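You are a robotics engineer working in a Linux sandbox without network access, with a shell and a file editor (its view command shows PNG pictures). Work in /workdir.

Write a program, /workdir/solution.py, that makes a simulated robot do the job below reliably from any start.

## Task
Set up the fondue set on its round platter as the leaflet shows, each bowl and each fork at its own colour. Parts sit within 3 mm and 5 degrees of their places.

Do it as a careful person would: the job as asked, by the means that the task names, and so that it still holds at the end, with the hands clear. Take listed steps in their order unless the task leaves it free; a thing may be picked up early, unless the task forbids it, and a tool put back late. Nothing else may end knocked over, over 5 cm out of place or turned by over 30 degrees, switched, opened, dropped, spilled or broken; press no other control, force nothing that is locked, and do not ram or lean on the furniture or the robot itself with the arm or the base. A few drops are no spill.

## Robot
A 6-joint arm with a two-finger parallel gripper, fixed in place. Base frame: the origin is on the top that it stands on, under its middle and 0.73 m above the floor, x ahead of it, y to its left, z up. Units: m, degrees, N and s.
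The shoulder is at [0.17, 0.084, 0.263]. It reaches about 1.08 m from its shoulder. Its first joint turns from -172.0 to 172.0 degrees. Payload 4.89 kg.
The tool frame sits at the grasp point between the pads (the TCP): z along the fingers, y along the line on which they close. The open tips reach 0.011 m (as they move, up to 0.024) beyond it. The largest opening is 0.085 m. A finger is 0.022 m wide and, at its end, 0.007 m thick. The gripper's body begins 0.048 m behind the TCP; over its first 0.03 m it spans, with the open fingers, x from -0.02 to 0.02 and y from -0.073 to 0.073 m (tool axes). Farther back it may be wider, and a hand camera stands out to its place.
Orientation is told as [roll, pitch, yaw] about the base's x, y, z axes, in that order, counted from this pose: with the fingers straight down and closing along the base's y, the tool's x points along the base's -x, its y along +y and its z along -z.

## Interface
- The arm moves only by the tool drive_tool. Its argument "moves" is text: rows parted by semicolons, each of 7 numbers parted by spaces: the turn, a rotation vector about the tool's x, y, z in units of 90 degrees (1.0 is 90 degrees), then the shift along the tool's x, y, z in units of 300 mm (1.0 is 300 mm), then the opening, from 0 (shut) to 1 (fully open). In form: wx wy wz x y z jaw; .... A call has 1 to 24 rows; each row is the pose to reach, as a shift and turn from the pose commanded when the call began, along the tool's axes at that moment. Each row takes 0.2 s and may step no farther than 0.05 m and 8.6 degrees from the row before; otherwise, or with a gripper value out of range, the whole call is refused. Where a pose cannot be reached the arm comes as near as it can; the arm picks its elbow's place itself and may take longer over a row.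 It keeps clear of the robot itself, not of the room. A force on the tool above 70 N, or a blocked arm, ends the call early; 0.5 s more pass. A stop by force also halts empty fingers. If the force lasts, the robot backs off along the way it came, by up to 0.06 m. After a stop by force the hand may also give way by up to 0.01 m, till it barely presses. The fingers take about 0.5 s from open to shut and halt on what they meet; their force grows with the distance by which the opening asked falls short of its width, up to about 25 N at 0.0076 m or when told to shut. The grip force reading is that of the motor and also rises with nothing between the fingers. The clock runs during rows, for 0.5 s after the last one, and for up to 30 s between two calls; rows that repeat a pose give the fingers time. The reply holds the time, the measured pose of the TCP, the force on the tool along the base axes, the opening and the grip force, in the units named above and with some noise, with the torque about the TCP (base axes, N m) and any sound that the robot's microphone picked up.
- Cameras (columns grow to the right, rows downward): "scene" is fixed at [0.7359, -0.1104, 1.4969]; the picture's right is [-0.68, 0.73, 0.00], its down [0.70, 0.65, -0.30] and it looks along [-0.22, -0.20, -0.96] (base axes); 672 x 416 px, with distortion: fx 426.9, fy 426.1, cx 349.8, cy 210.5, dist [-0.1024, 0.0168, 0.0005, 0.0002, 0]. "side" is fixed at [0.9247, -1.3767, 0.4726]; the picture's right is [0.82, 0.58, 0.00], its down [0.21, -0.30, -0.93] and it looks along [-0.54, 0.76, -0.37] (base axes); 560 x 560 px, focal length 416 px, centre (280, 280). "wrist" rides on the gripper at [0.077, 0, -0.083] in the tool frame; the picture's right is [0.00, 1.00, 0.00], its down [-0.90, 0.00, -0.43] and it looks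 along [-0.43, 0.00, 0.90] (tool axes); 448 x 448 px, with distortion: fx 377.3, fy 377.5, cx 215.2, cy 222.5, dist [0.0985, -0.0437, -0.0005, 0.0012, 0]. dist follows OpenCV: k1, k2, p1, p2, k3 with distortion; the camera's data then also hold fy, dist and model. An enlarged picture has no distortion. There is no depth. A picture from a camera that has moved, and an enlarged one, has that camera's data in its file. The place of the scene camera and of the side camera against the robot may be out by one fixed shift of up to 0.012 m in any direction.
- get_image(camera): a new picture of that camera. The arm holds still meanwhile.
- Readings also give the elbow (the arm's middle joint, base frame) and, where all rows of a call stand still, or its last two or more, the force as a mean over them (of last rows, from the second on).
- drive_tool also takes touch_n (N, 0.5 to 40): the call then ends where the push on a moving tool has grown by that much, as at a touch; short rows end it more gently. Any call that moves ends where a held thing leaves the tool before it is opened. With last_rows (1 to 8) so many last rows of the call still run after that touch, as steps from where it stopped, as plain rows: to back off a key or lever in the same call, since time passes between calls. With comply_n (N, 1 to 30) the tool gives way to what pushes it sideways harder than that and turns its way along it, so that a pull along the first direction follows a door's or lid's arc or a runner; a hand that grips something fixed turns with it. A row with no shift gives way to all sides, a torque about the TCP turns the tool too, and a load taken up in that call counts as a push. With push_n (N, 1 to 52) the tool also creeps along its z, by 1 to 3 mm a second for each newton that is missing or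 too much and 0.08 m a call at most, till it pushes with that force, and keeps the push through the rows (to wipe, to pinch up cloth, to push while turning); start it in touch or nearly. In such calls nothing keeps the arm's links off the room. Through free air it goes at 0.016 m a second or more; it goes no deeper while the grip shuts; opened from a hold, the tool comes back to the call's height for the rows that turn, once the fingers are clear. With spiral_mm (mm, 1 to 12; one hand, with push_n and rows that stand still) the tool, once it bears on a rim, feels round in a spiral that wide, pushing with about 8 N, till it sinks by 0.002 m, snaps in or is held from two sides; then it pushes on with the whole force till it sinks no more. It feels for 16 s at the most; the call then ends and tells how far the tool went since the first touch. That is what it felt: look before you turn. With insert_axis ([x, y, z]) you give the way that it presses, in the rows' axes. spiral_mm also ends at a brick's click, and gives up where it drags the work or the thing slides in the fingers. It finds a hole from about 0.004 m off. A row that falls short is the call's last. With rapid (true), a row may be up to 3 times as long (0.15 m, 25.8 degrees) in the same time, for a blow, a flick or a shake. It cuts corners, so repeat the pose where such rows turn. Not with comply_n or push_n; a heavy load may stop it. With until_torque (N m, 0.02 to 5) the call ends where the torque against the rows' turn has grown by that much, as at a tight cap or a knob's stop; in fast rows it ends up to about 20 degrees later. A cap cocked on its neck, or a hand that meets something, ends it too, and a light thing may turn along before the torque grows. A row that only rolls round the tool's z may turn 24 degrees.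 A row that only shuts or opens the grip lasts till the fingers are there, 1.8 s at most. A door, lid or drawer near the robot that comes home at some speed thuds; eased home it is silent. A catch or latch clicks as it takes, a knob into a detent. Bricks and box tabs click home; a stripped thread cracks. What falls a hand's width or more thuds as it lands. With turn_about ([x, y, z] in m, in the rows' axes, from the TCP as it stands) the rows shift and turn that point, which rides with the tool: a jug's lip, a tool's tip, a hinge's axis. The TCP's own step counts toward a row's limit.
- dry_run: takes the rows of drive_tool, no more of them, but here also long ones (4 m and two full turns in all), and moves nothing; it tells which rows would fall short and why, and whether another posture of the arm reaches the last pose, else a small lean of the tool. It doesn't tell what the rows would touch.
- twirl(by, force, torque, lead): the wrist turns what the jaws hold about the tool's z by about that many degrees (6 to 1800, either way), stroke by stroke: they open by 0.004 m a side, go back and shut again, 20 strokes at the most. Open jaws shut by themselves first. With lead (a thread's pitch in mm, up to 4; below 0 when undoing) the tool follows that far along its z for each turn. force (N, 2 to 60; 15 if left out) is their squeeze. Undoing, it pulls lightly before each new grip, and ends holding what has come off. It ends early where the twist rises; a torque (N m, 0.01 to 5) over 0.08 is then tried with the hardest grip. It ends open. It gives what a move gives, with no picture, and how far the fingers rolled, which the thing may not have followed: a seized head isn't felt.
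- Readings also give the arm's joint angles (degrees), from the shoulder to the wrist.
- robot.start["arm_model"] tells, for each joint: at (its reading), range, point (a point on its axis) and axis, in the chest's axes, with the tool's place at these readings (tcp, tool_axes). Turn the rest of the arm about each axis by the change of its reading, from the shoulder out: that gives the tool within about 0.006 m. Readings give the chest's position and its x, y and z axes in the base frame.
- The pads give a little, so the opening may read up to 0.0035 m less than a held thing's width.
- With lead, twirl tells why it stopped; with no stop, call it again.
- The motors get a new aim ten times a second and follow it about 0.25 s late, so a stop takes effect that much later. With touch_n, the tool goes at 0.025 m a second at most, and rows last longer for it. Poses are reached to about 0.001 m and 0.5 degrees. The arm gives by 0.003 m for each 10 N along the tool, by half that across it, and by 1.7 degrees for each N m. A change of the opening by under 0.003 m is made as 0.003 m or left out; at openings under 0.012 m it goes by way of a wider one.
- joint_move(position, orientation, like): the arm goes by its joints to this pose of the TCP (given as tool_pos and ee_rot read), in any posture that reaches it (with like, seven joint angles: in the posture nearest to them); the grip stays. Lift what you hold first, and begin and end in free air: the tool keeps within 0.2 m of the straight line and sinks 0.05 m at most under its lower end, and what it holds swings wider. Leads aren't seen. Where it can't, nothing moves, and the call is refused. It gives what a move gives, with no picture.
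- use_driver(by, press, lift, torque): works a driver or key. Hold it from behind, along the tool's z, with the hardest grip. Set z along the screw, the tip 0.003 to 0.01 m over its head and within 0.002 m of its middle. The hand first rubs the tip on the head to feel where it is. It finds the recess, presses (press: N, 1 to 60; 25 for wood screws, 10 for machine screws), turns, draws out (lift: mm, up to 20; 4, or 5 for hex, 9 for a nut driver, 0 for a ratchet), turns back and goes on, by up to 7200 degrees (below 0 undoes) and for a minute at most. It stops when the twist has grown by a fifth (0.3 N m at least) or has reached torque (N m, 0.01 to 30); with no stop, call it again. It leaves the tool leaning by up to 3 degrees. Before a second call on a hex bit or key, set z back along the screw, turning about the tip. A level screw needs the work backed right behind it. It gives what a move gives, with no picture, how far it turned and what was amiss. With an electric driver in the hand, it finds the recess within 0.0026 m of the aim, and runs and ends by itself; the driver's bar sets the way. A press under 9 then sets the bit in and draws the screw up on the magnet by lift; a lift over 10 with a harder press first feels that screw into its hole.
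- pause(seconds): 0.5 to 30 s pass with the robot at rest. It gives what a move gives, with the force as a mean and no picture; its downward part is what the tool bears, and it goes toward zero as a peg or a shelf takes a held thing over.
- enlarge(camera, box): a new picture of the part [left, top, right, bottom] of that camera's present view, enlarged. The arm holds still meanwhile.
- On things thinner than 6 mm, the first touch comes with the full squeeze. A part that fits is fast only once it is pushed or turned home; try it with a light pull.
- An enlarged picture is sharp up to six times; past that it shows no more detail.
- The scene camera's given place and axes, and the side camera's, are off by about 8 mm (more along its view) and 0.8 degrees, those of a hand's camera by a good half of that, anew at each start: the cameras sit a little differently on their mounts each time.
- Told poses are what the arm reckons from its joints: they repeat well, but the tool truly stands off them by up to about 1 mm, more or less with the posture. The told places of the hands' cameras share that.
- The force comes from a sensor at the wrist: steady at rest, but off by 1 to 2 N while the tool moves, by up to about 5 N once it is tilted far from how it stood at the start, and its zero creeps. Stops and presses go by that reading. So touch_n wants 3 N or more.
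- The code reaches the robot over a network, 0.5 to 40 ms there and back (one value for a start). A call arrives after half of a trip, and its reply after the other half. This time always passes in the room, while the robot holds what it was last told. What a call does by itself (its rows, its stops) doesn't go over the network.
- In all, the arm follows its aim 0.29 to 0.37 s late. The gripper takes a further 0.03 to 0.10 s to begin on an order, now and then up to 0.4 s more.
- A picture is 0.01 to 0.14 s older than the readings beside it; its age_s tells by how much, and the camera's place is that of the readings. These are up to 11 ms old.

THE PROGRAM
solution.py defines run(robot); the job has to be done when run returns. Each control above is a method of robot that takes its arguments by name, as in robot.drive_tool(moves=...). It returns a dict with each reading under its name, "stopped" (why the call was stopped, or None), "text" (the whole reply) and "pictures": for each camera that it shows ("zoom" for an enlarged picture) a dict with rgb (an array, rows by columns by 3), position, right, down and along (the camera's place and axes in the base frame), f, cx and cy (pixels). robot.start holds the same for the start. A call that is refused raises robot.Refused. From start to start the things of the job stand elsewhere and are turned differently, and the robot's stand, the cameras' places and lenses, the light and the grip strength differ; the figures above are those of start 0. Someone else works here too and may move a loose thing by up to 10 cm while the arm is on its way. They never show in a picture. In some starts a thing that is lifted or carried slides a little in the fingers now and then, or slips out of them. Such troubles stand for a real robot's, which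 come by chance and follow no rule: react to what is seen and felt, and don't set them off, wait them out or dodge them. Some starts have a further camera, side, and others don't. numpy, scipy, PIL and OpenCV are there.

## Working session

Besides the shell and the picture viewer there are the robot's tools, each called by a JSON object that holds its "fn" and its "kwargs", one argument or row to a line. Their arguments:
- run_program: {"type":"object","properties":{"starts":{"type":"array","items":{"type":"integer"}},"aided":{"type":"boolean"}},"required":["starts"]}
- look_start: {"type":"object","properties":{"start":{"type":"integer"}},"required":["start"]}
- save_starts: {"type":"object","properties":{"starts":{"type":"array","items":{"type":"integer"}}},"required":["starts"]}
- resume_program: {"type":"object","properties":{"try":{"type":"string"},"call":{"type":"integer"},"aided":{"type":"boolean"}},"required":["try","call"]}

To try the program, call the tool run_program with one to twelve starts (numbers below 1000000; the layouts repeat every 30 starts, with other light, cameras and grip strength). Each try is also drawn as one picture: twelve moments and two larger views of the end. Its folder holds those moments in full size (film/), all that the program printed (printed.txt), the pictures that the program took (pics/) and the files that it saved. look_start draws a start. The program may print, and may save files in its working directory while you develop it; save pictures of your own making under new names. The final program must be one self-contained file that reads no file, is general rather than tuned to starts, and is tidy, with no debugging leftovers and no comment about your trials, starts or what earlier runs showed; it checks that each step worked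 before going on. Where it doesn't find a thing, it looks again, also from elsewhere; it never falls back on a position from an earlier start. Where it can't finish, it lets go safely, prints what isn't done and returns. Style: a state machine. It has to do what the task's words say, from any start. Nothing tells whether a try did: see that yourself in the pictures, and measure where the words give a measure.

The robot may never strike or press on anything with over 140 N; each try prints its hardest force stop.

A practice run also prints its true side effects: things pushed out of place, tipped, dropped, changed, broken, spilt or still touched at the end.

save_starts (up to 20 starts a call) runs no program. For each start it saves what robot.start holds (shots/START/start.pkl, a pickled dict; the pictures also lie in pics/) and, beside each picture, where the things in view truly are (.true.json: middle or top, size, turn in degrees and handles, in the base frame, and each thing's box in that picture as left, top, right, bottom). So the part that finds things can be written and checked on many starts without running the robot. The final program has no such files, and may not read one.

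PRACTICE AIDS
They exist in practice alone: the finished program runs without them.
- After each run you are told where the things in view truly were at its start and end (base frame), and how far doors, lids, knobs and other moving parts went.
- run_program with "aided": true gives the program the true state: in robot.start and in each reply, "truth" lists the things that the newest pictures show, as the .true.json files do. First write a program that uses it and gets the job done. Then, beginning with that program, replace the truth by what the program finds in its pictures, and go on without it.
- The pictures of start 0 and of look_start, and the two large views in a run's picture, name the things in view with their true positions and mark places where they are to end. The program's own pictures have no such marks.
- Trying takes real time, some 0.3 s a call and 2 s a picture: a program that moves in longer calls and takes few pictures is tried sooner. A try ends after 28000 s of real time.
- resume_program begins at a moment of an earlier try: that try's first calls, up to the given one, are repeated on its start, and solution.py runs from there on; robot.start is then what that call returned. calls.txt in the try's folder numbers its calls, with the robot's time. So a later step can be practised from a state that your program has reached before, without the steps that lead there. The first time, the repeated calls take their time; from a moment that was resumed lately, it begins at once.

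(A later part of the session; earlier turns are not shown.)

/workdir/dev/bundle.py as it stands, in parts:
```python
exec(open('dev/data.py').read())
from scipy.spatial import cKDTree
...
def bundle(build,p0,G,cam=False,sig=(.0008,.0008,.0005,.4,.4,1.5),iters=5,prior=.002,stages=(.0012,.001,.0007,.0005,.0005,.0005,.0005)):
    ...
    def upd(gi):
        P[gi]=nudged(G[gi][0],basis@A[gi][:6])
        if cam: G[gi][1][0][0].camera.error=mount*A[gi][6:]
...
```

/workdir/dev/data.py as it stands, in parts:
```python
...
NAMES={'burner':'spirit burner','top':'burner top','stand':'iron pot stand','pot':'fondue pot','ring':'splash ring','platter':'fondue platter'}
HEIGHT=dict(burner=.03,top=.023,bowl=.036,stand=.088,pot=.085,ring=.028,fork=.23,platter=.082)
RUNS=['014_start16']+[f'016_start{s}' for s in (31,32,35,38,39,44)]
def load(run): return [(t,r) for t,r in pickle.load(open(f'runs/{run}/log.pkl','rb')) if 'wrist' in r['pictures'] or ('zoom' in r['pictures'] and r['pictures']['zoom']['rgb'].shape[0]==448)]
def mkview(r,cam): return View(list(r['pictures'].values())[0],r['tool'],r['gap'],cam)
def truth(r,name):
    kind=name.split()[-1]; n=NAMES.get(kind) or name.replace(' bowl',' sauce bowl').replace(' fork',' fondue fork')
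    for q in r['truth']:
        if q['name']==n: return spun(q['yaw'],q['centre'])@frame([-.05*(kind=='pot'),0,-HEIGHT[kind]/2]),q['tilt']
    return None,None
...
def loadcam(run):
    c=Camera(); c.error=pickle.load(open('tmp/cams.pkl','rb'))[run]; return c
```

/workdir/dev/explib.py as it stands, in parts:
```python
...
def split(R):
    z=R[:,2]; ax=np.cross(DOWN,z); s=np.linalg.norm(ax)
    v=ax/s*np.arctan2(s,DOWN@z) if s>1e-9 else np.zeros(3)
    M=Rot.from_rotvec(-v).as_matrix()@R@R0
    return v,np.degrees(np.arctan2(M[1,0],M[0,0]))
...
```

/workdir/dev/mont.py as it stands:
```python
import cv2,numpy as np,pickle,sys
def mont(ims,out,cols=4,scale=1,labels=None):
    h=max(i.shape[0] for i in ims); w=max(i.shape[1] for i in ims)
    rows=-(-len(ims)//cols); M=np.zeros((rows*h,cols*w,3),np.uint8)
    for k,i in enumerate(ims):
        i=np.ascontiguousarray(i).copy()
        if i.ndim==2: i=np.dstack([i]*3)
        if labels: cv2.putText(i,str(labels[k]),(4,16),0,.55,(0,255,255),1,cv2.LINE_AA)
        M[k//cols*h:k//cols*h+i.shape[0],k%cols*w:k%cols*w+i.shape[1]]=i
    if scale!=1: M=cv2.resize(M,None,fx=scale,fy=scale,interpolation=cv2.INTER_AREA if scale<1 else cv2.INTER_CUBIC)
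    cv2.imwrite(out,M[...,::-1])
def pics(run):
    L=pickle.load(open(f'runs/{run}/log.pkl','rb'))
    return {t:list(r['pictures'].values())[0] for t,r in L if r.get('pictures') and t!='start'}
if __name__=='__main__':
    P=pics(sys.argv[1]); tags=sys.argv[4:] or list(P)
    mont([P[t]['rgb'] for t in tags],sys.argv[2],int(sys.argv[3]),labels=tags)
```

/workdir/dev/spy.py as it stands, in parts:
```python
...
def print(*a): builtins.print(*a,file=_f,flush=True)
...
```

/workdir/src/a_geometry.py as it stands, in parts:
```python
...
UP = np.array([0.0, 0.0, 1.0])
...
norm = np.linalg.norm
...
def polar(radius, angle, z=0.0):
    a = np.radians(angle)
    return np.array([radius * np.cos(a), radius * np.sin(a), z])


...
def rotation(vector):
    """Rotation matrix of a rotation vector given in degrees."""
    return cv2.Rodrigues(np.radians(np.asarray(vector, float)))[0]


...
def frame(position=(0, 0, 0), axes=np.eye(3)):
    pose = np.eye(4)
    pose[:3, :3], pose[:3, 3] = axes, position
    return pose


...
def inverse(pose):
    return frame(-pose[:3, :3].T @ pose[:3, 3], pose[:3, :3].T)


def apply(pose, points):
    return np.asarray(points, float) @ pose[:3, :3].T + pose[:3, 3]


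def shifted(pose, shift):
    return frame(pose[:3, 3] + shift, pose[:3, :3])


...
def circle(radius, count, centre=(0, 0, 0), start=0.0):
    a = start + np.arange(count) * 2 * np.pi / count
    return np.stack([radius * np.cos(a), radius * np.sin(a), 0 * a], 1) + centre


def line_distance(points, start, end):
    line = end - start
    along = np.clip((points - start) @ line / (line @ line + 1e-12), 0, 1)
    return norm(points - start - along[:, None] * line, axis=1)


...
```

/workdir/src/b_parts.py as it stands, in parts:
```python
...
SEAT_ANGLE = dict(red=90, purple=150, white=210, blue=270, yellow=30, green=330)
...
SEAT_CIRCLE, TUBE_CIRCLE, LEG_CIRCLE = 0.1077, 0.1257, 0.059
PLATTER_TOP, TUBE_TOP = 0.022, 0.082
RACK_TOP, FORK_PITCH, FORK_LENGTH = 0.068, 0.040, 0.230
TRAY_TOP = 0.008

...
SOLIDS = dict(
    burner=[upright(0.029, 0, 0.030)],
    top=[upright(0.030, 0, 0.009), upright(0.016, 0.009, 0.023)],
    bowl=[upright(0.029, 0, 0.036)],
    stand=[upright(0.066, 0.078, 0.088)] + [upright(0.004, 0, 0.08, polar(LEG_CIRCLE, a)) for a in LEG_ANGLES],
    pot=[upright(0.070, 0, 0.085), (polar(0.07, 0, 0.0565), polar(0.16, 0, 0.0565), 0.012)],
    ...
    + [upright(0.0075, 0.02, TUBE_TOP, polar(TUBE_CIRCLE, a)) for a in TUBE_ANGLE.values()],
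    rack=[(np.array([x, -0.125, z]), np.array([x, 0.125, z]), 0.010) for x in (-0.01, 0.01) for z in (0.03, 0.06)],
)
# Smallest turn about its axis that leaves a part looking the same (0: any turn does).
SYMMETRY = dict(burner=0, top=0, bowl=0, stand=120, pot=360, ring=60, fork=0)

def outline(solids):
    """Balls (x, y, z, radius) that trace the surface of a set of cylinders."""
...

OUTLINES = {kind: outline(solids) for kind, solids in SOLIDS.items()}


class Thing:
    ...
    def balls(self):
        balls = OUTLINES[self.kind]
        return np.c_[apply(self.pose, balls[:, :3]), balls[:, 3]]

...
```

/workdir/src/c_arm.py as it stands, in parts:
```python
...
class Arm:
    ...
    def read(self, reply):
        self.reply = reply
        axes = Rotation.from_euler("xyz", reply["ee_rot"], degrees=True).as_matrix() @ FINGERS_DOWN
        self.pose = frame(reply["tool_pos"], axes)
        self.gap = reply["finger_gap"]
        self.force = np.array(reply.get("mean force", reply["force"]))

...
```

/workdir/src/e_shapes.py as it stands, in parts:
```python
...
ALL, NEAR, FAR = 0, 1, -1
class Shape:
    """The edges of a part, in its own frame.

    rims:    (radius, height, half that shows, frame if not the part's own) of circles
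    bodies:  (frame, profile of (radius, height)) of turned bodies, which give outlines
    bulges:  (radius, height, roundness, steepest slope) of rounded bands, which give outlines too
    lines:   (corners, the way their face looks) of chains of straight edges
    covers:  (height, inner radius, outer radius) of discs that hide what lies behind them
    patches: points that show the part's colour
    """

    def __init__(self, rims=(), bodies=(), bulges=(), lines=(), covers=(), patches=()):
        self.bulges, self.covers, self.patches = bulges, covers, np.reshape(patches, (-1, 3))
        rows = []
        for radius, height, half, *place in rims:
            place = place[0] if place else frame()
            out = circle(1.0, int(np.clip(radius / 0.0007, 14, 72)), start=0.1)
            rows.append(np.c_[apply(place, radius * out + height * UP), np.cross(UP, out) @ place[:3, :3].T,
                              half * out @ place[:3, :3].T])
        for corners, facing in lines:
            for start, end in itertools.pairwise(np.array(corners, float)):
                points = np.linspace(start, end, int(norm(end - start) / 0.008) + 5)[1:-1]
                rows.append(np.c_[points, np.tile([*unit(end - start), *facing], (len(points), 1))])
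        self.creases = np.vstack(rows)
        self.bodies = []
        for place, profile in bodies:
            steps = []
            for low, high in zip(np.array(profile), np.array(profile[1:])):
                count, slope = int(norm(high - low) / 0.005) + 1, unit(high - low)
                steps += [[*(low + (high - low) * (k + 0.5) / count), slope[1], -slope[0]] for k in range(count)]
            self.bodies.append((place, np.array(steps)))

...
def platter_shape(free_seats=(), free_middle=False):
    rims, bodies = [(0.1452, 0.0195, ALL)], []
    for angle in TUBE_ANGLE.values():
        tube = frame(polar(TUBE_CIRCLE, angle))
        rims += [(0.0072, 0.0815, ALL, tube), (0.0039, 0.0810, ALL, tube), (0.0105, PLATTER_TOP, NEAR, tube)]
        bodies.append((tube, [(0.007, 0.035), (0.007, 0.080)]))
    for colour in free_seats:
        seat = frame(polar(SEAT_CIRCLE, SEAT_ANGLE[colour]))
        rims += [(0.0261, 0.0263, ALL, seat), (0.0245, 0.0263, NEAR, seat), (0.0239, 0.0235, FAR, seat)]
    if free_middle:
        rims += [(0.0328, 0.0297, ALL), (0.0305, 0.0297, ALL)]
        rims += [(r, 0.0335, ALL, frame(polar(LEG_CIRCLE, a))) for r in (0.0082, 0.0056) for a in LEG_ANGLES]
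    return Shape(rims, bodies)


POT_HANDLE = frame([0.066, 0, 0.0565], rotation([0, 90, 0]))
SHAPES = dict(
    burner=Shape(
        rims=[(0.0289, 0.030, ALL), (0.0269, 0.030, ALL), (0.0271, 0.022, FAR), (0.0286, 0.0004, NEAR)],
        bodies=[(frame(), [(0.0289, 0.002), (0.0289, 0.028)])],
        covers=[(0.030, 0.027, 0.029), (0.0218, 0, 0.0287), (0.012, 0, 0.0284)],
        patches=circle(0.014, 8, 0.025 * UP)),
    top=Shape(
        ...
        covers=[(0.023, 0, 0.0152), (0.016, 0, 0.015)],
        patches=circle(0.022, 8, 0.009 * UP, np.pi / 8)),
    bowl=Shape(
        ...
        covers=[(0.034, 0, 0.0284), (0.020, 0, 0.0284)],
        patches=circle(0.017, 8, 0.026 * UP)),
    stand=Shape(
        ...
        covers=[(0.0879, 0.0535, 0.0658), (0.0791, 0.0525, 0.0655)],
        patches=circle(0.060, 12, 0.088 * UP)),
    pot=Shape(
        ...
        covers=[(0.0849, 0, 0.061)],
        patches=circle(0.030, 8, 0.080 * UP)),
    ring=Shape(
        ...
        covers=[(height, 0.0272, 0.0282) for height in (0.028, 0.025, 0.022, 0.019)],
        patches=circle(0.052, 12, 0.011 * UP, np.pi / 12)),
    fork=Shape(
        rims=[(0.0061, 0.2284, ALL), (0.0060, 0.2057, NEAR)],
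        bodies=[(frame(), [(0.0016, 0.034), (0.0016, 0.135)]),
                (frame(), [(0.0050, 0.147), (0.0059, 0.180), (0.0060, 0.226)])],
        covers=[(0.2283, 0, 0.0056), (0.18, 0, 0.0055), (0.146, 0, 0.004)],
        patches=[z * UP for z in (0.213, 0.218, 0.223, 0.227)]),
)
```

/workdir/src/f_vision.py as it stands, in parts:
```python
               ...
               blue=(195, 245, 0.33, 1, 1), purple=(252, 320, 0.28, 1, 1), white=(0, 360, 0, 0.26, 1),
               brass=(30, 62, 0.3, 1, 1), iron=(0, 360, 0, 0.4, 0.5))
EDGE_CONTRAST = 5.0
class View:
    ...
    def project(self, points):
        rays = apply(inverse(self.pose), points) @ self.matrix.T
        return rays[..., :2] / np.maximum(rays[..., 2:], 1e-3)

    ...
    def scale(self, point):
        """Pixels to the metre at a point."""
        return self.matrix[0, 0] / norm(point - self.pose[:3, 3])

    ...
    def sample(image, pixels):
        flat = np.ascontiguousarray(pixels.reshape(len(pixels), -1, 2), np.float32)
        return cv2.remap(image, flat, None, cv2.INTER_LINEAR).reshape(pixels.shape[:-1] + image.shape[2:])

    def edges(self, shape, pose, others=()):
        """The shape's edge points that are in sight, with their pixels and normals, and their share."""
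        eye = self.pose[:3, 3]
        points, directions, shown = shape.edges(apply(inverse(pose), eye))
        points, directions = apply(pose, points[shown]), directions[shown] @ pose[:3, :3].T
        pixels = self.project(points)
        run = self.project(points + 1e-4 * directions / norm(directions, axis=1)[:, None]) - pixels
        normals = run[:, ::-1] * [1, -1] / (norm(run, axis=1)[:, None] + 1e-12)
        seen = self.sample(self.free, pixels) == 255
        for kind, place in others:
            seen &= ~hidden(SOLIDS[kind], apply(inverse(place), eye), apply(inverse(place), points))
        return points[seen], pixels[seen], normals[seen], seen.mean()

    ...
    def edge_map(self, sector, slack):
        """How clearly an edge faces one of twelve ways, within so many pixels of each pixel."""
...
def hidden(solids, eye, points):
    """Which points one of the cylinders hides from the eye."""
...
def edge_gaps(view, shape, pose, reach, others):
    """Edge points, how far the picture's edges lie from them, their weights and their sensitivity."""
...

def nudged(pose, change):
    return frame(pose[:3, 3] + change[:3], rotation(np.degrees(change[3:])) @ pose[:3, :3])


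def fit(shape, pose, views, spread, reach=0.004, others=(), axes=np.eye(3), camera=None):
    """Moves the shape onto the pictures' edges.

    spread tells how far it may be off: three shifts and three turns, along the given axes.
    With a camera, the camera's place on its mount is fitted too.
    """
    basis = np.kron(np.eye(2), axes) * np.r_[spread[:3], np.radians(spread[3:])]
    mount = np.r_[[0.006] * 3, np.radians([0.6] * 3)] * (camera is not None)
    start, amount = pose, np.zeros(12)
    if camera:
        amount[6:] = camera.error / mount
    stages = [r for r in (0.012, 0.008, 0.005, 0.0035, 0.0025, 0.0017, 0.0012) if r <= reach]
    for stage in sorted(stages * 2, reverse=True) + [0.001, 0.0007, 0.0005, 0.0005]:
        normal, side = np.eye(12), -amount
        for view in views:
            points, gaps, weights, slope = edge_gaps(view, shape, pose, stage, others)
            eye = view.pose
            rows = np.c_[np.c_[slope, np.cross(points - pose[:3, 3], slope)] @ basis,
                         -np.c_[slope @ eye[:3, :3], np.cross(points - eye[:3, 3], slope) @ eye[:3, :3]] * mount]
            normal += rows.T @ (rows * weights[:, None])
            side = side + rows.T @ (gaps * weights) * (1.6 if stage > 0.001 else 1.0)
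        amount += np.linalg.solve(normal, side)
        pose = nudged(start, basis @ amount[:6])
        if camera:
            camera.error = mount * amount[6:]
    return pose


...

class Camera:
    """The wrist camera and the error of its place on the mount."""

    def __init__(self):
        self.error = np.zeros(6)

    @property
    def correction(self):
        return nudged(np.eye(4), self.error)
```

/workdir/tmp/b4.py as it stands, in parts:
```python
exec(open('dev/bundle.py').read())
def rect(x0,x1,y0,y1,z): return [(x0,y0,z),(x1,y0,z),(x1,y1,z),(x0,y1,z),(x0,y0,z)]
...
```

View /workdir/tmp/a.png

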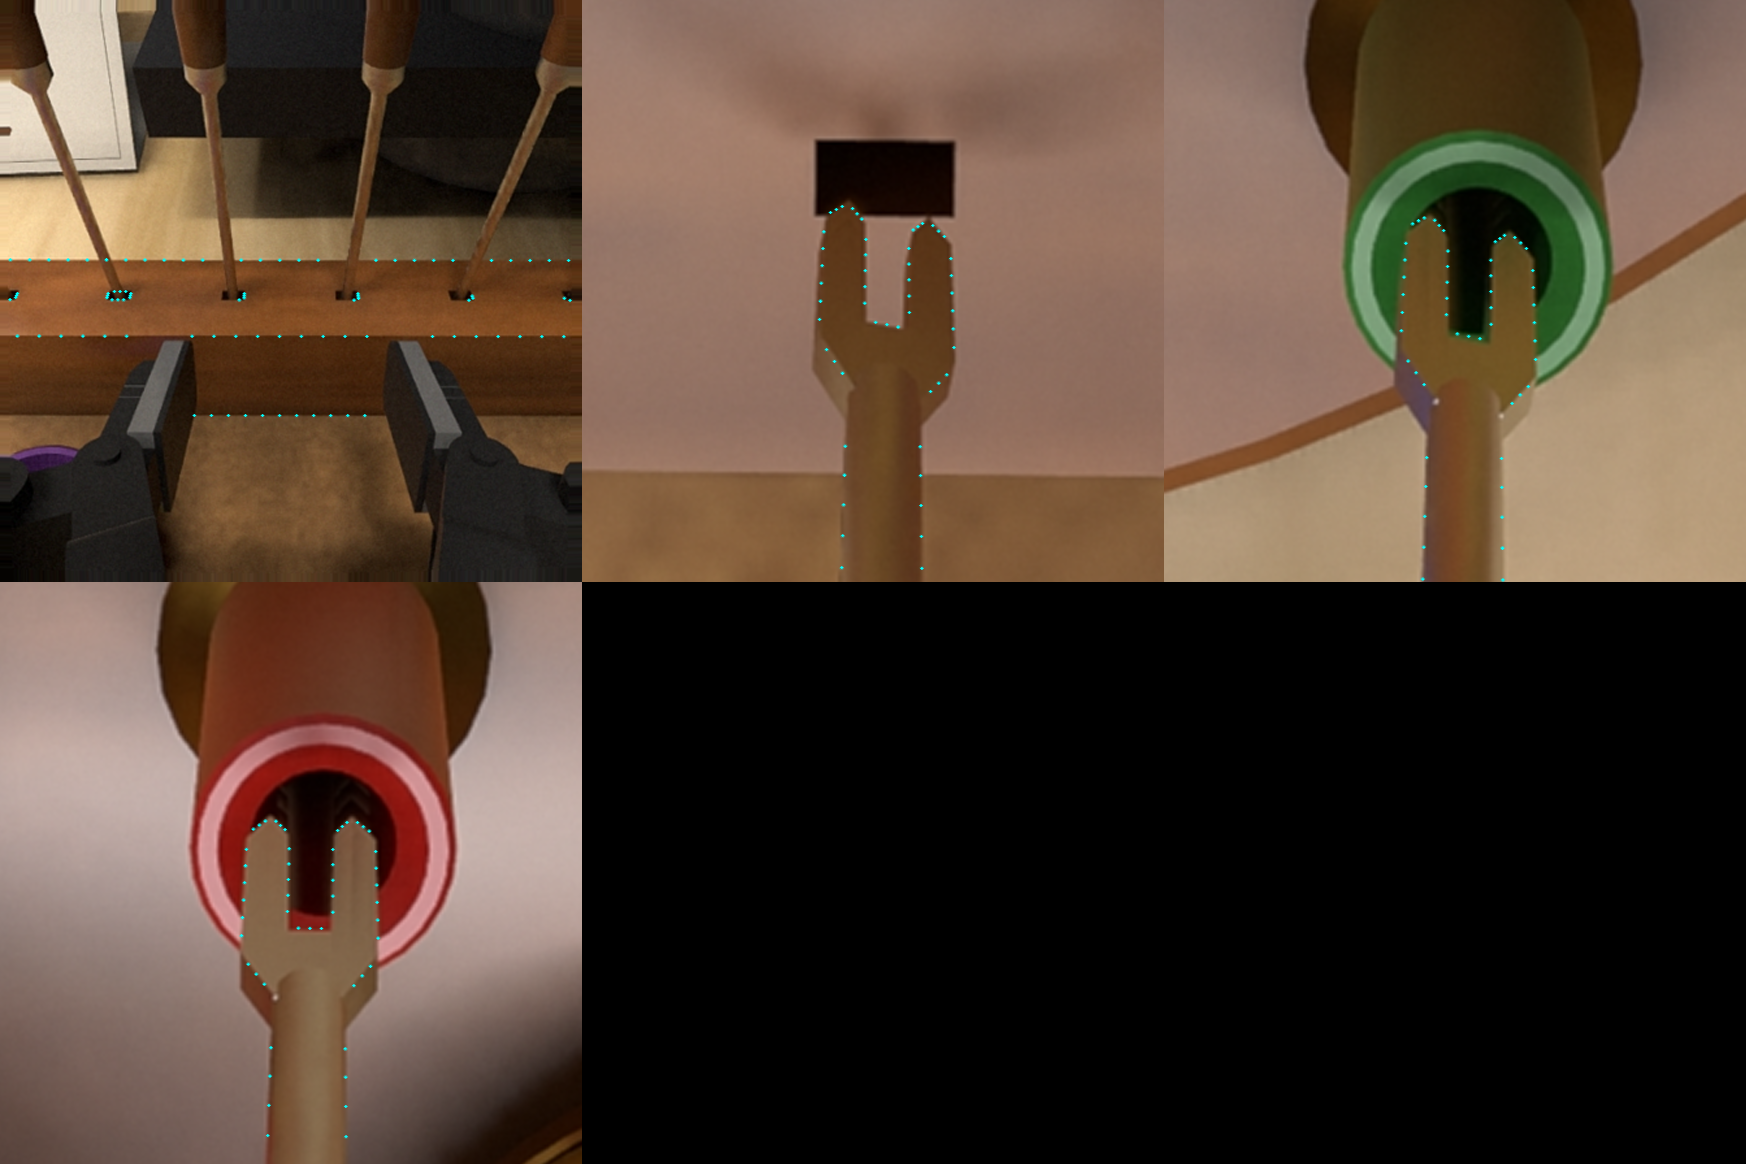

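```bash
cd /workdir; python3 - <<'E'
s=open('src/e_shapes.py').read()
s=s.replace("    patches: points that show the part's colour","    patches: (colour, or None for the part's own, points) of places that show a colour")
s=s.replace("self.bulges, self.covers, self.patches = bulges, covers, np.reshape(patches, (-1, 3))","self.bulges, self.covers, self.patches = bulges, covers, patches")
s=s.replace("    return Shape(rims, bodies)\n","""    patches = [(colour, circle(0.010, 4, polar(SEAT_CIRCLE, angle, 0.026))) for colour, angle in SEAT_ANGLE.items()]
    return Shape(rims, bodies, patches=patches)


def rectangle(back, front, right, left, height):
    return [(x, y, height) for x, y in ((back, right), (front, right), (front, left), (back, left), (back, right))]
""")
s=s.replace("patches=circle(0.014, 8, 0.025 * UP))","patches=[(\"steel\", circle(0.014, 8, 0.025 * UP))])")
s=s.replace("patches=circle(0.022, 8, 0.009 * UP, np.pi / 8))","patches=[(\"brass\", circle(0.022, 8, 0.009 * UP, np.pi / 8))])")
s=s.replace("patches=circle(0.017, 8, 0.026 * UP))","patches=[(None, circle(0.017, 8, 0.026 * UP))])")
s=s.replace("patches=circle(0.060, 12, 0.088 * UP))","patches=[(\"iron\", circle(0.060, 12, 0.088 * UP))])")
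s=s.replace("patches=circle(0.030, 8, 0.080 * UP))","patches=[(\"steel\", circle(0.040, 8, 0.083 * UP))])")
s=s.replace("patches=circle(0.052, 12, 0.011 * UP, np.pi / 12))","patches=[(\"steel\", circle(0.052, 12, 0.011 * UP, np.pi / 12))])")
s=s[:s.index("    fork=Shape(")]+'''    fork=Shape(
        rims=[(0.0061, 0.2284, ALL), (0.0060, 0.2057, NEAR)],
        bodies=[(frame(), [(0.0017, 0.040), (0.0017, 0.135)]),
                (frame(), [(0.0050, 0.147), (0.0059, 0.180), (0.0060, 0.226)])],
        lines=[([(side * x, face * 0.0008, z) for x, z in TINE], (0, face, 0)) for side in (1, -1) for face in (1, -1)],
        covers=[(0.2283, 0, 0.0056), (0.18, 0, 0.0055), (0.146, 0, 0.004)],
        patches=[(None, np.outer([0.212, 0.217, 0.222, 0.226], UP))]),
    rack=Shape(
        lines=[(rectangle(-0.017, 0.017, -0.132, 0.132, RACK_TOP), UP), (rectangle(*TRAY, TRAY_TOP)[:4], UP),
               (rectangle(*TRAY, TRAY_TOP)[3:], (-1, 0, 0.3))]
        + [([(x, -0.132, TRAY_TOP), (x, 0.132, TRAY_TOP)], (x, 0, 0)) for x in (-0.017, 0.017)]
        + [([(x, y - 0.004, RACK_TOP), (x, y + 0.004, RACK_TOP)], UP) for x in (-0.002, 0.002) for y in SLOTS],
        patches=[("wood", np.array([[0.009, y, RACK_TOP] for y in SLOTS]))]),
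)
'''
s=s.replace("SHAPES = dict(","TINE = [(0, 0.023), (0.0012, 0.023), (0.0012, 0.004), (0.0023, 0), (0.0034, 0.004), (0.0034, 0.0285), (0.0018, 0.0357)]\nSHAPES = dict(")
open('src/e_shapes.py','w').write(s)

s=open('src/b_parts.py').read()
s=s.replace("RACK_TOP, FORK_PITCH, FORK_LENGTH = 0.068, 0.040, 0.230\nTRAY_TOP = 0.008","RACK_TOP, TRAY_TOP, FORK_LENGTH = 0.068, 0.008, 0.230\nSLOTS = np.linspace(-0.1, 0.1, 6)\nTRAY = (-0.035, 0.234, -0.154, 0.154)")
s=s.replace("(np.array([x, -0.125, z]), np.array([x, 0.125, z]), 0.010) for x in (-0.01, 0.01) for z in (0.03, 0.06)","(np.array([x, -0.124, z]), np.array([x, 0.124, z]), 0.009) for x in (-0.009, 0.009)\n          for z in (0.02, 0.04, 0.06)")
s=s.replace("SYMMETRY = dict(burner=0, top=0, bowl=0, stand=120, pot=360, ring=60, fork=0)","SYMMETRY = dict(burner=0, top=45, bowl=0, stand=120, pot=360, ring=60, fork=0, platter=360, rack=360)\nHEIGHT = dict(burner=0.030, top=0.023, bowl=0.036, stand=0.088, pot=0.085, ring=0.028, fork=FORK_LENGTH,\n              platter=PLATTER_TOP, rack=RACK_TOP)")
open('src/b_parts.py','w').write(s)

s=open('src/f_vision.py').read()
i,j=s.index("def fit("),s.index("class Camera")
s=s[:i]+'''def fit(shape, pose, views, spread, reach=0.004, others=(), about=None, camera=None):
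    """Moves the shape onto the pictures' edges.

    spread tells how far it may be off: three shifts and three turns, in the frame about.
    With a camera, the camera's place on its mount is fitted too.
    """
    about = frame(pose[:3, 3]) if about is None else about
    pivot = about[:3, 3]
    basis = np.kron(np.eye(2), about[:3, :3]) * np.r_[spread[:3], np.radians(spread[3:])]
    mount = np.r_[[0.006] * 3, np.radians([0.6] * 3)] * (camera is not None)
    start, amount = shifted(pose, -pivot), np.zeros(12)
    if camera:
        amount[6:] = camera.error / mount
    stages = [r for r in (0.012, 0.008, 0.005, 0.0035, 0.0025, 0.0017, 0.0012) if r <= reach]
    for stage in sorted(stages * 2, reverse=True) + [0.001, 0.0007, 0.0005, 0.0005]:
        normal, side = np.eye(12), -amount
        for view in views:
            points, gaps, weights, slope = edge_gaps(view, shape, pose, stage, others)
            eye, arms = view.pose, points - pivot - basis[:3] @ amount[:6]
            rows = np.c_[np.c_[slope, np.cross(arms, slope)] @ basis,
                         -np.c_[slope @ eye[:3, :3], np.cross(points - eye[:3, 3], slope) @ eye[:3, :3]] * mount]
            normal += rows.T @ (rows * weights[:, None])
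            side = side + rows.T @ (gaps * weights) * (1.6 if stage > 0.001 else 1.0)
        amount += np.linalg.solve(normal, side)
        pose = shifted(nudged(basis @ amount[:6]) @ start, pivot)
        if camera:
            camera.error = mount * amount[6:]
    return pose


def colour_share(shape, own_colour, pose, views, others=()):
    """How many of the shape's patches in sight have their colour (0 to 1)."""
    shares = [0.5]
    for view in views:
        for colour, points in shape.patches:
            pixels, seen = view.sight(apply(pose, points), others)
            shares += list(view.sample(view.colour(colour or own_colour), pixels)[seen] / 255)
    return np.mean(shares)


def sweep(shape, own_colour, guesses, views, span, step):
    """Slides each guessed pose over a square of the table; returns the best places, best first."""
    count = 2 * int(span / step) + 1
    grid = np.array([[step, 0, -step * (count // 2)], [0, step, -step * (count // 2)], [0, 0, 0]])
    found = []
    for guess, view in itertools.product(guesses, views):
        eye = view.pose
        points, directions, shown = shape.edges(apply(inverse(guess), eye[:3, 3]))
        chosen = np.flatnonzero(shown)[::int(shown.sum() / 60) + 1]
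        points, directions = apply(guess, points[chosen]), directions[chosen] @ guess[:3, :3].T
        run = view.project(points + 1e-4 * directions) - view.project(points)
        sectors = np.round(np.degrees(np.arctan2(-run[:, 0], run[:, 1])) / 15).astype(int) % 12
        slack = int(np.clip(0.8 * step * view.scale(guess[:3, 3]), 1, 6))
        edges = [(view.edge_map(sector, slack), point) for sector, point in zip(sectors, points)]
        colours = [(view.colour(colour or own_colour), point) for colour, points in shape.patches
                   for point in apply(guess, points)]
        lens, score = view.matrix @ eye[:3, :3].T, 1.0
        for layers, floor in ((edges, 0.0), (colours, 0.3)):
            total = np.zeros((count, count), np.float32)
            for image, point in layers:
                total += cv2.warpPerspective(image, lens @ (grid + np.outer(point - eye[:3, 3], UP)), (count, count),
                                             borderValue=50, flags=cv2.INTER_NEAREST | cv2.WARP_INVERSE_MAP)
            score = score * (floor + (1 - floor) * total / (255 * len(layers)))
        for _ in range(4):
            row, column = np.unravel_index(score.argmax(), score.shape)
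            found.append((score[row, column], shifted(guess, grid @ [column, row, 1])))
            cv2.circle(score, (int(column), int(row)), int(0.02 / step), 0, -1)
    return [pose for _, pose in sorted(found, key=lambda entry: -entry[0])]


'''+s[j:]
s=s.replace("""def nudged(pose, change):
    return frame(pose[:3, 3] + change[:3], rotation(np.degrees(change[3:])) @ pose[:3, :3])""","""def nudged(change):
    return frame(change[:3], rotation(np.degrees(change[3:])))""").replace("return nudged(np.eye(4), self.error)","return nudged(self.error)")
s=s.replace("""        pixels = self.project(points)
        run = self.project(points + 1e-4""","""        pixels, seen = self.sight(points, others)
        run = self.project(points + 1e-4""").replace("""        seen = self.sample(self.free, pixels) == 255
        for kind, place in others:
            seen &= ~hidden(SOLIDS[kind], apply(inverse(place), eye), apply(inverse(place), points))
        return points[seen]""","""        return points[seen]""")
s=s.replace("""    def edges(self, shape, pose, others=()):""","""    def sight(self, points, others=()):
        \"\"\"The points' pixels, and which of them neither the fingers nor other things hide.\"\"\"
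        pixels, eye = self.project(points), self.pose[:3, 3]
        seen = self.sample(self.free, pixels) == 255
        middle = points.mean(0)
        size = norm(points - middle, axis=1).max()
        for kind, place in others:
            if seen.any() and line_distance(place[None, :3, 3], eye, middle)[0] < size + EXTENT[kind]:
                back = inverse(place)
                seen &= ~hidden(SOLIDS[kind], apply(back, eye), apply(back, points))
        return pixels, seen

    def edges(self, shape, pose, others=()):""")
s=s.replace("brass=(30, 62, 0.3, 1, 1), iron=(0, 360, 0, 0.4, 0.5))","brass=(30, 62, 0.3, 1, 1), iron=(0, 360, 0, 0.4, 0.5), steel=(0, 360, 0, 0.3, 1),\n               wood=(5, 34, 0.25, 1, 1))")
open('src/f_vision.py','w').write(s)
s=open('src/b_parts.py').read()
s=s.replace("OUTLINES = {kind: outline(solids) for kind, solids in SOLIDS.items()}","OUTLINES = {kind: outline(solids) for kind, solids in SOLIDS.items()}\nEXTENT = {kind: norm(balls[:, :3], axis=1).max() + 0.012 for kind, balls in OUTLINES.items()}")
open('src/b_parts.py','w').write(s)
s=open('dev/data.py').read()
s=s.replace("HEIGHT=dict(","TH=dict(").replace("-HEIGHT[kind]/2","-TH[kind]/2").replace("[a-f]_","[a-g]_")
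open('dev/data.py','w').write(s)
s=open('dev/spy.py').read()
s=s.replace("HEIGHT=dict(","TH=dict(")
open('dev/spy.py','w').write(s)
s=open('dev/bundle.py').read()
s=s.replace("nudged(G[gi][0],basis@A[gi][:6])","shifted(nudged(basis@A[gi][:6])@shifted(G[gi][0],-G[gi][0][:3,3]),G[gi][0][:3,3])")
open('dev/bundle.py','w').write(s)
E
cat > tmp/col.py <<'E'
exec(open('dev/data.py').read())
S={}
names=['burner','top','stand','pot','ring']+[f'{c} {k}' for k in('bowl','fork') for c in SEAT_ANGLE if c!='purple']
for run in RUNS:
    cam=loadcam(run)
    for tag,r in load(run):
        if not tag.endswith(('overview','tray','mat','view','hover','calib')): continue
        v=mkview(r,cam); hsv=cv2.cvtColor(cv2.blur(v.rgb,(3,3)).astype(np.float32)/255,cv2.COLOR_RGB2HSV)
        oth={n:(n.split()[-1],truth(r,n)[0]) for n in names}
        def add(key,pts,o):
            px,seen=v.sight(pts,o)
            if seen.any(): S.setdefault(key,[]).append(hsv[px[seen,1].round().astype(int),px[seen,0].round().astype(int)])
        for n in names:
            T,tilt=truth(r,n)
            if tilt>1: continue
            add(n,apply(T,SHAPES[n.split()[-1]].patches[0][1]),[o for m,o in oth.items() if m!=n])
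        if tag.endswith(('overview','calib')):
            T=truth(r,'platter')[0]
            for c,p in platter_shape().patches: add('seat '+c,apply(T,p),list(oth.values()))
            add('table',apply(frame(T[:3,3]),circle(.02,6,[.19,.03,0])),[]); add('platterwood',apply(T,circle(.08,12,[0,0,.022])),[])
            add('leaflet',apply(frame(T[:3,3]),circle(.02,6,[-.26,.0,0])),[])
            a,b=truth(r,'green fork')[0][:3,3],truth(r,'yellow fork')[0][:3,3]; R=frame((a+b)/2*[1,1,0])
            add('rack',apply(R,SHAPES['rack'].patches[0][1]),list(oth.values())); add('cork',apply(R,[[.045,y,.008] for y in SLOTS]),list(oth.values()))
for k,x in S.items():
    x=np.vstack(x); h=(x[:,0]+30)%360-30
    print(f'{k:12s}',len(x),'h',np.percentile(h,[3,15,50,85,97]).round(),'s',np.percentile(x[:,1],[3,15,50,85,97]),'v',np.percentile(x[:,2],[3,15,50,85,97]))
E
python3 tmp/col.py
```

```text
burner       315 h [29. 33. 41. 46. 49.] s [0.1  0.12 0.15 0.23 0.25] v [0.28 0.4  0.6  0.66 0.76]
top          408 h [ 32.  38.  41.  59. 120.] s [0.02 0.21 0.66 0.74 0.87] v [0.14 0.34 0.82 1.   1.  ]
red bowl     314 h [0. 1. 2. 4. 5.] s [0.55 0.67 0.87 0.94 0.98] v [0.14 0.22 0.3  0.4  0.47]
white bowl   409 h [18. 23. 39. 50. 60.] s [0.04 0.06 0.09 0.16 0.2 ] v [0.22 0.32 0.46 0.59 0.68]
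blue bowl    381 h [212. 219. 221. 225. 240.] s [0.31 0.5  0.77 0.86 0.91] v [0.07 0.21 0.29 0.41 0.5 ]
yellow bowl  408 h [36. 42. 44. 46. 47.] s [0.65 0.78 0.94 0.98 1.  ] v [0.14 0.32 0.43 0.53 0.61]
green bowl   382 h [101. 109. 115. 118. 120.] s [0.26 0.45 0.64 0.75 0.83] v [0.06 0.14 0.2  0.27 0.34]
stand        289 h [-30.  30. 225. 300. 321.] s [0.02 0.03 0.04 0.11 0.13] v [0.21 0.25 0.3  0.38 0.42]
pot          216 h [27. 36. 41. 46. 60.] s [0.03 0.08 0.16 0.24 0.28] v [0.34 0.43 0.64 0.94 1.  ]
ring         439 h [-26.   0.  40. 190. 300.] s [0.   0.01 0.04 0.12 0.16] v [0.23 0.31 0.49 1.   1.  ]
red fork     84 h [-2.  2.  4.  7. 17.] s [0.3  0.35 0.81 0.85 0.88] v [0.23 0.28 0.53 0.77 0.86]
green fork   90 h [ 62.  83. 110. 117. 118.] s [0.29 0.39 0.55 0.61 0.64] v [0.15 0.18 0.4  0.55 0.62]
white fork   96 h [15. 20. 39. 48. 70.] s [0.02 0.05 0.08 0.15 0.37] v [0.23 0.34 0.64 0.76 0.89]
blue fork    124 h [ 24. 219. 223. 227. 236.] s [0.22 0.33 0.55 0.74 0.79] v [0.17 0.29 0.46 0.6  0.7 ]
yellow fork  72 h [38. 42. 44. 47. 49.] s [0.5  0.55 0.89 0.94 0.97] v [0.19 0.35 0.57 0.76 0.8 ]
seat red     157 h [1. 1. 3. 4. 5.] s [0.58 0.61 0.7  0.77 0.8 ] v [0.66 0.69 0.74 0.82 0.94]
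seat blue    153 h [221. 222. 223. 225. 227.] s [0.4  0.42 0.47 0.53 0.59] v [0.45 0.55 0.68 0.79 0.83]
seat yellow  168 h [43. 45. 46. 48. 56.] s [0.47 0.63 0.73 0.86 0.89] v [0.72 0.77 0.84 0.94 1.  ]
seat green   168 h [100. 105. 115. 117. 120.] s [0.26 0.28 0.35 0.5  0.55] v [0.36 0.44 0.56 0.67 0.8 ]
table        173 h [30. 31. 35. 37. 43.] s [0.27 0.3  0.33 0.38 0.41] v [0.7  0.76 0.82 0.89 1.  ]
platterwood  469 h [18. 21. 24. 31. 45.] s [0.23 0.35 0.5  0.65 0.74] v [0.38 0.48 0.61 0.73 0.84]
leaflet      177 h [20. 24. 36. 42. 45.] s [0.05 0.08 0.11 0.19 0.2 ] v [0.61 0.66 0.74 0.85 0.97]
rack         66 h [20. 22. 24. 25. 26.] s [0.43 0.48 0.59 0.68 0.7 ] v [0.45 0.49 0.55 0.64 0.69]
cork         76 h [27. 28. 30. 31. 32.] s [0.54 0.55 0.57 0.61 0.63] v [0.29 0.42 0.52 0.58 0.66]
seat purple  144 h [275. 277. 280. 290. 293.] s [0.3  0.35 0.44 0.48 0.51] v [0.51 0.56 0.62 0.66 0.69]
seat white   144 h [  0.  11.  43.  79. 189.] s [0.   0.01 0.04 0.1  0.13] v [0.84 0.87 0.95 1.   1.  ]
```

```bash
cd /workdir; cat > tmp/cast.py <<'E'
import pickle,cv2,numpy as np,sys
sys.path.insert(0,'dev'); from mont import mont
ims=[]
for s in range(30):
    p=pickle.load(open(f'shots/{s}/start.pkl','rb'))['pictures']['wrist']['rgb']; ims.append(cv2.resize(p,(224,224),interpolation=cv2.INTER_AREA))
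    h=cv2.cvtColor(cv2.blur(p,(3,3)).astype(np.float32)/255,cv2.COLOR_RGB2HSV).reshape(-1,3)
    t=h[(h[:,2]>.55)&(h[:,0]>28)&(h[:,0]<50)&(h[:,1]>.2)&(h[:,1]<.48)]
    g=p.astype(np.float32).mean(2); n=np.median(abs(g-cv2.medianBlur(g,3))[g>120])
    print(s,np.median(t,0).round(2),round(float(n),2),end=' | ')
mont(ims,'tmp/a.png',8)
E
python3 tmp/cast.py
```

```text
0 [33.63  0.4   0.77] 0.33 | 1 [36.    0.25  0.98] 0.0 | 2 [44.48  0.26  0.99] 0.67 | 3 [46.    0.21  0.56] 0.33 | 4 [32.73  0.45  0.75] 0.67 | 5 [40.19  0.34  0.58] 0.33 | 6 [45.31  0.24  0.78] 0.67 | 7 [33.    0.41  0.8 ] 0.67 | 8 [37.94  0.3   0.77] 0.67 | 9 [33.57  0.41  0.71] 0.33 | 10 [35.08  0.35  0.69] 0.33 | 11 [37.5   0.37  0.75] 0.67 | 12 [42.58  0.3   1.  ] 0.0 | 13 [37.5   0.34  0.72] 0.67 | 14 [36.49  0.36  0.76] 0.33 | 15 [33.42  0.39  0.77] 0.33 | 16 [35.38  0.37  0.71] 0.67 | 17 [38.    0.38  0.69] 1.0 | 18 [35.41  0.34  0.82] 0.0 | 19 [32.37  0.36  0.81] 0.33 | 20 [35.43  0.29  0.97] 0.33 | 21 [34.91  0.36  0.62] 0.33 | 22 [30.94  0.21  0.59] 0.33 | 23 [28.83  0.44  0.64] 0.33 | 24 [33.71  0.39  0.83] 0.33 | 25 [29.03  0.21  0.62] 0.33 | 26 [32.78  0.43  0.9 ] 0.33 | 27 [36.32  0.39  0.74] 0.33 | 28 [36.47  0.23  0.91] 0.33 | 29 [35.    0.36  0.62] 0.67 | 
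```

View /workdir/tmp/a.png

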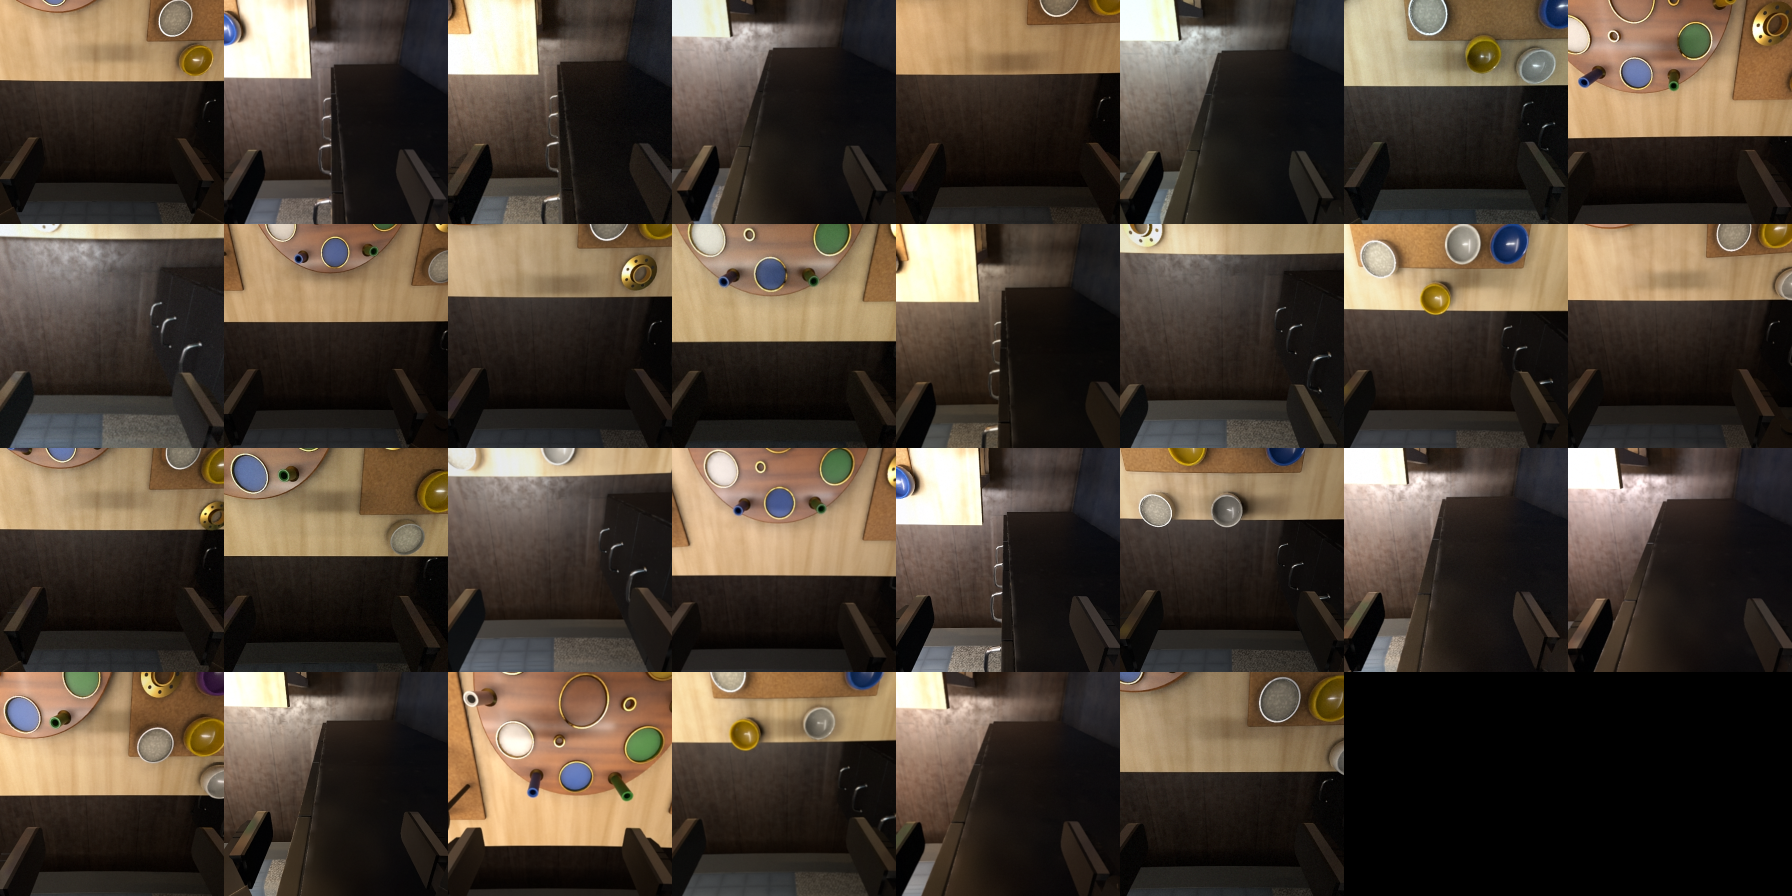

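```bash
cd /workdir; cat > tmp/wb.py <<'E'
exec(open('dev/data.py').read())
hs=lambda c: cv2.cvtColor(np.float32([[c]])/255,cv2.COLOR_RGB2HSV)[0,0]
for run in RUNS:
    cam=loadcam(run); W=[];Tb=[];Lf=[]
    for tag,r in load(run):
        if tag.endswith(('overview','calib')):
            v=mkview(r,cam); T=truth(r,'platter')[0]
            for out,p in((W,apply(T,circle(.012,12,polar(SEAT_CIRCLE,210,.024)))),(Tb,circle(.17,40,T[:3,3])),(Lf,apply(frame(T[:3,3]),circle(.03,12,[-.26,.0,0])))):
                px,s=v.sight(p); out+=list(v.sample(v.rgb,px)[s])
    W=np.array(W,float); ok=W.max(1)<250; w=np.median(W[ok],0); g=w.mean()/w; t=np.median(Tb,0); l=np.median(Lf,0)
    print(run,ok.sum(),len(W),w,'table',hs(t),hs(t*g),'leaf',hs(l),hs(l*g))
for s in range(30):
    st=pickle.load(open(f'shots/{s}/start.pkl','rb')); print(np.round(st['tool_pos'],2),np.round(st['ee_rot']),round(st['joint angles'][0]),end=' | ')
E
python3 tmp/wb.py
```

```text
Traceback (most recent call last):
  File "/workdir/tmp/wb.py", line 10, in <module>
    W=np.array(W,float); ok=W.max(1)<250; w=np.median(W[ok],0); g=w.mean()/w; t=np.median(Tb,0); l=np.median(Lf,0)
                            ~~~~~^^^
numpy.exceptions.AxisError: axis 1 is out of bounds for array of dimension 1
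```

```bash
cd /workdir; sed -i "s/('overview','calib')/('overview','calib','platter')/" tmp/wb.py; python3 tmp/wb.py
```

```text
014_start16 62 96 [235.  230.  217.5] table [35.74  0.38  0.73] [35.41  0.33  0.71] leaf [34.67  0.13  0.67] [25.81  0.06  0.65]
016_start31 99 105 [241. 239. 230.] table [37.5   0.33  0.77] [36.53  0.29  0.75] leaf [42.35  0.09  0.71] [36.82  0.05  0.7 ]
016_start32 29 102 [241. 228. 226.] table [31.23  0.34  0.83] [36.57  0.3   0.8 ] leaf [19.25  0.13  0.8 ] [29.76  0.07  0.77]
016_start35 47 105 [244. 238. 226.] table [35.71  0.37  0.86] [35.92  0.32  0.83] leaf [37.5   0.16  0.76] [36.7   0.1   0.74]
016_start38 55 104 [228. 232. 232.] table [36.19  0.31  0.79] [34.26  0.32  0.8 ] leaf [35.    0.06  0.73] [27.49  0.08  0.74]
016_start39 103 103 [226. 218. 200.] table [36.    0.41  0.73] [35.97  0.33  0.69] leaf [35.24  0.19  0.64] [28.78  0.09  0.61]
016_start44 104 104 [236. 235. 235.] table [33.44  0.32  0.75] [33.89  0.32  0.74] leaf [28.    0.08  0.7 ] [29.49  0.08  0.7 ]
[ 0.52 -0.38  0.33] [0. 0. 0.] -52 | [0.48 0.19 0.35] [ 0.  0. -0.] 7 | [0.48 0.18 0.35] [0. 0. 0.] 6 | [0.61 0.25 0.35] [0. 0. 0.] 11 | [ 0.55 -0.34  0.28] [0. 0. 0.] -48 | [0.61 0.24 0.34] [0. 0. 0.] 11 | [ 0.48 -0.23  0.27] [-0. -0.  0.] -45 | [ 0.37 -0.42  0.26] [ 0.  0. -0.] -68 | [ 0.61 -0.08  0.31] [0. 0. 0.] -22 | [ 0.48 -0.43  0.34] [ 0.  0. -0.] -58 | [ 0.55 -0.34  0.28] [ 0. -0. -0.] -48 | [ 0.46 -0.46  0.27] [0. 0. 0.] -62 | [0.48 0.2  0.35] [0. 0. 0.] 9 | [ 0.63 -0.1   0.28] [-0. -0.  0.] -24 | [ 0.52 -0.13  0.31] [ 0.  0. -0.] -32 | [ 0.54 -0.36  0.33] [0. 0. 0.] -50 | [ 0.52 -0.38  0.33] [0. 0. 0.] -53 | [ 0.48 -0.31  0.27] [ 0.  0. -0.] -51 | [ 0.62 -0.08  0.33] [0. 0. 0.] -21 | [ 0.43 -0.48  0.29] [0. 0. 0.] -65 | [0.48 0.19 0.35] [0. 0. 0.] 7 | [ 0.55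 -0.12  0.3 ] [-0. -0.  0.] -29 | [0.61 0.23 0.34] [0. 0. 0.] 10 | [0.61 0.26 0.35] [ 0. -0.  0.] 12 | [ 0.4  -0.34  0.27] [0. 0. 0.] -61 | [0.61 0.24 0.35] [0. 0. 0.] 10 | [ 0.36 -0.51  0.22] [-0.  0. -0.] -73 | [ 0.55 -0.13  0.33] [0. 0. 0.] -30 | [0.61 0.25 0.35] [0. 0. 0.] 11 | [ 0.51 -0.34  0.26] [-0.  0. -0.] -51 | 
```

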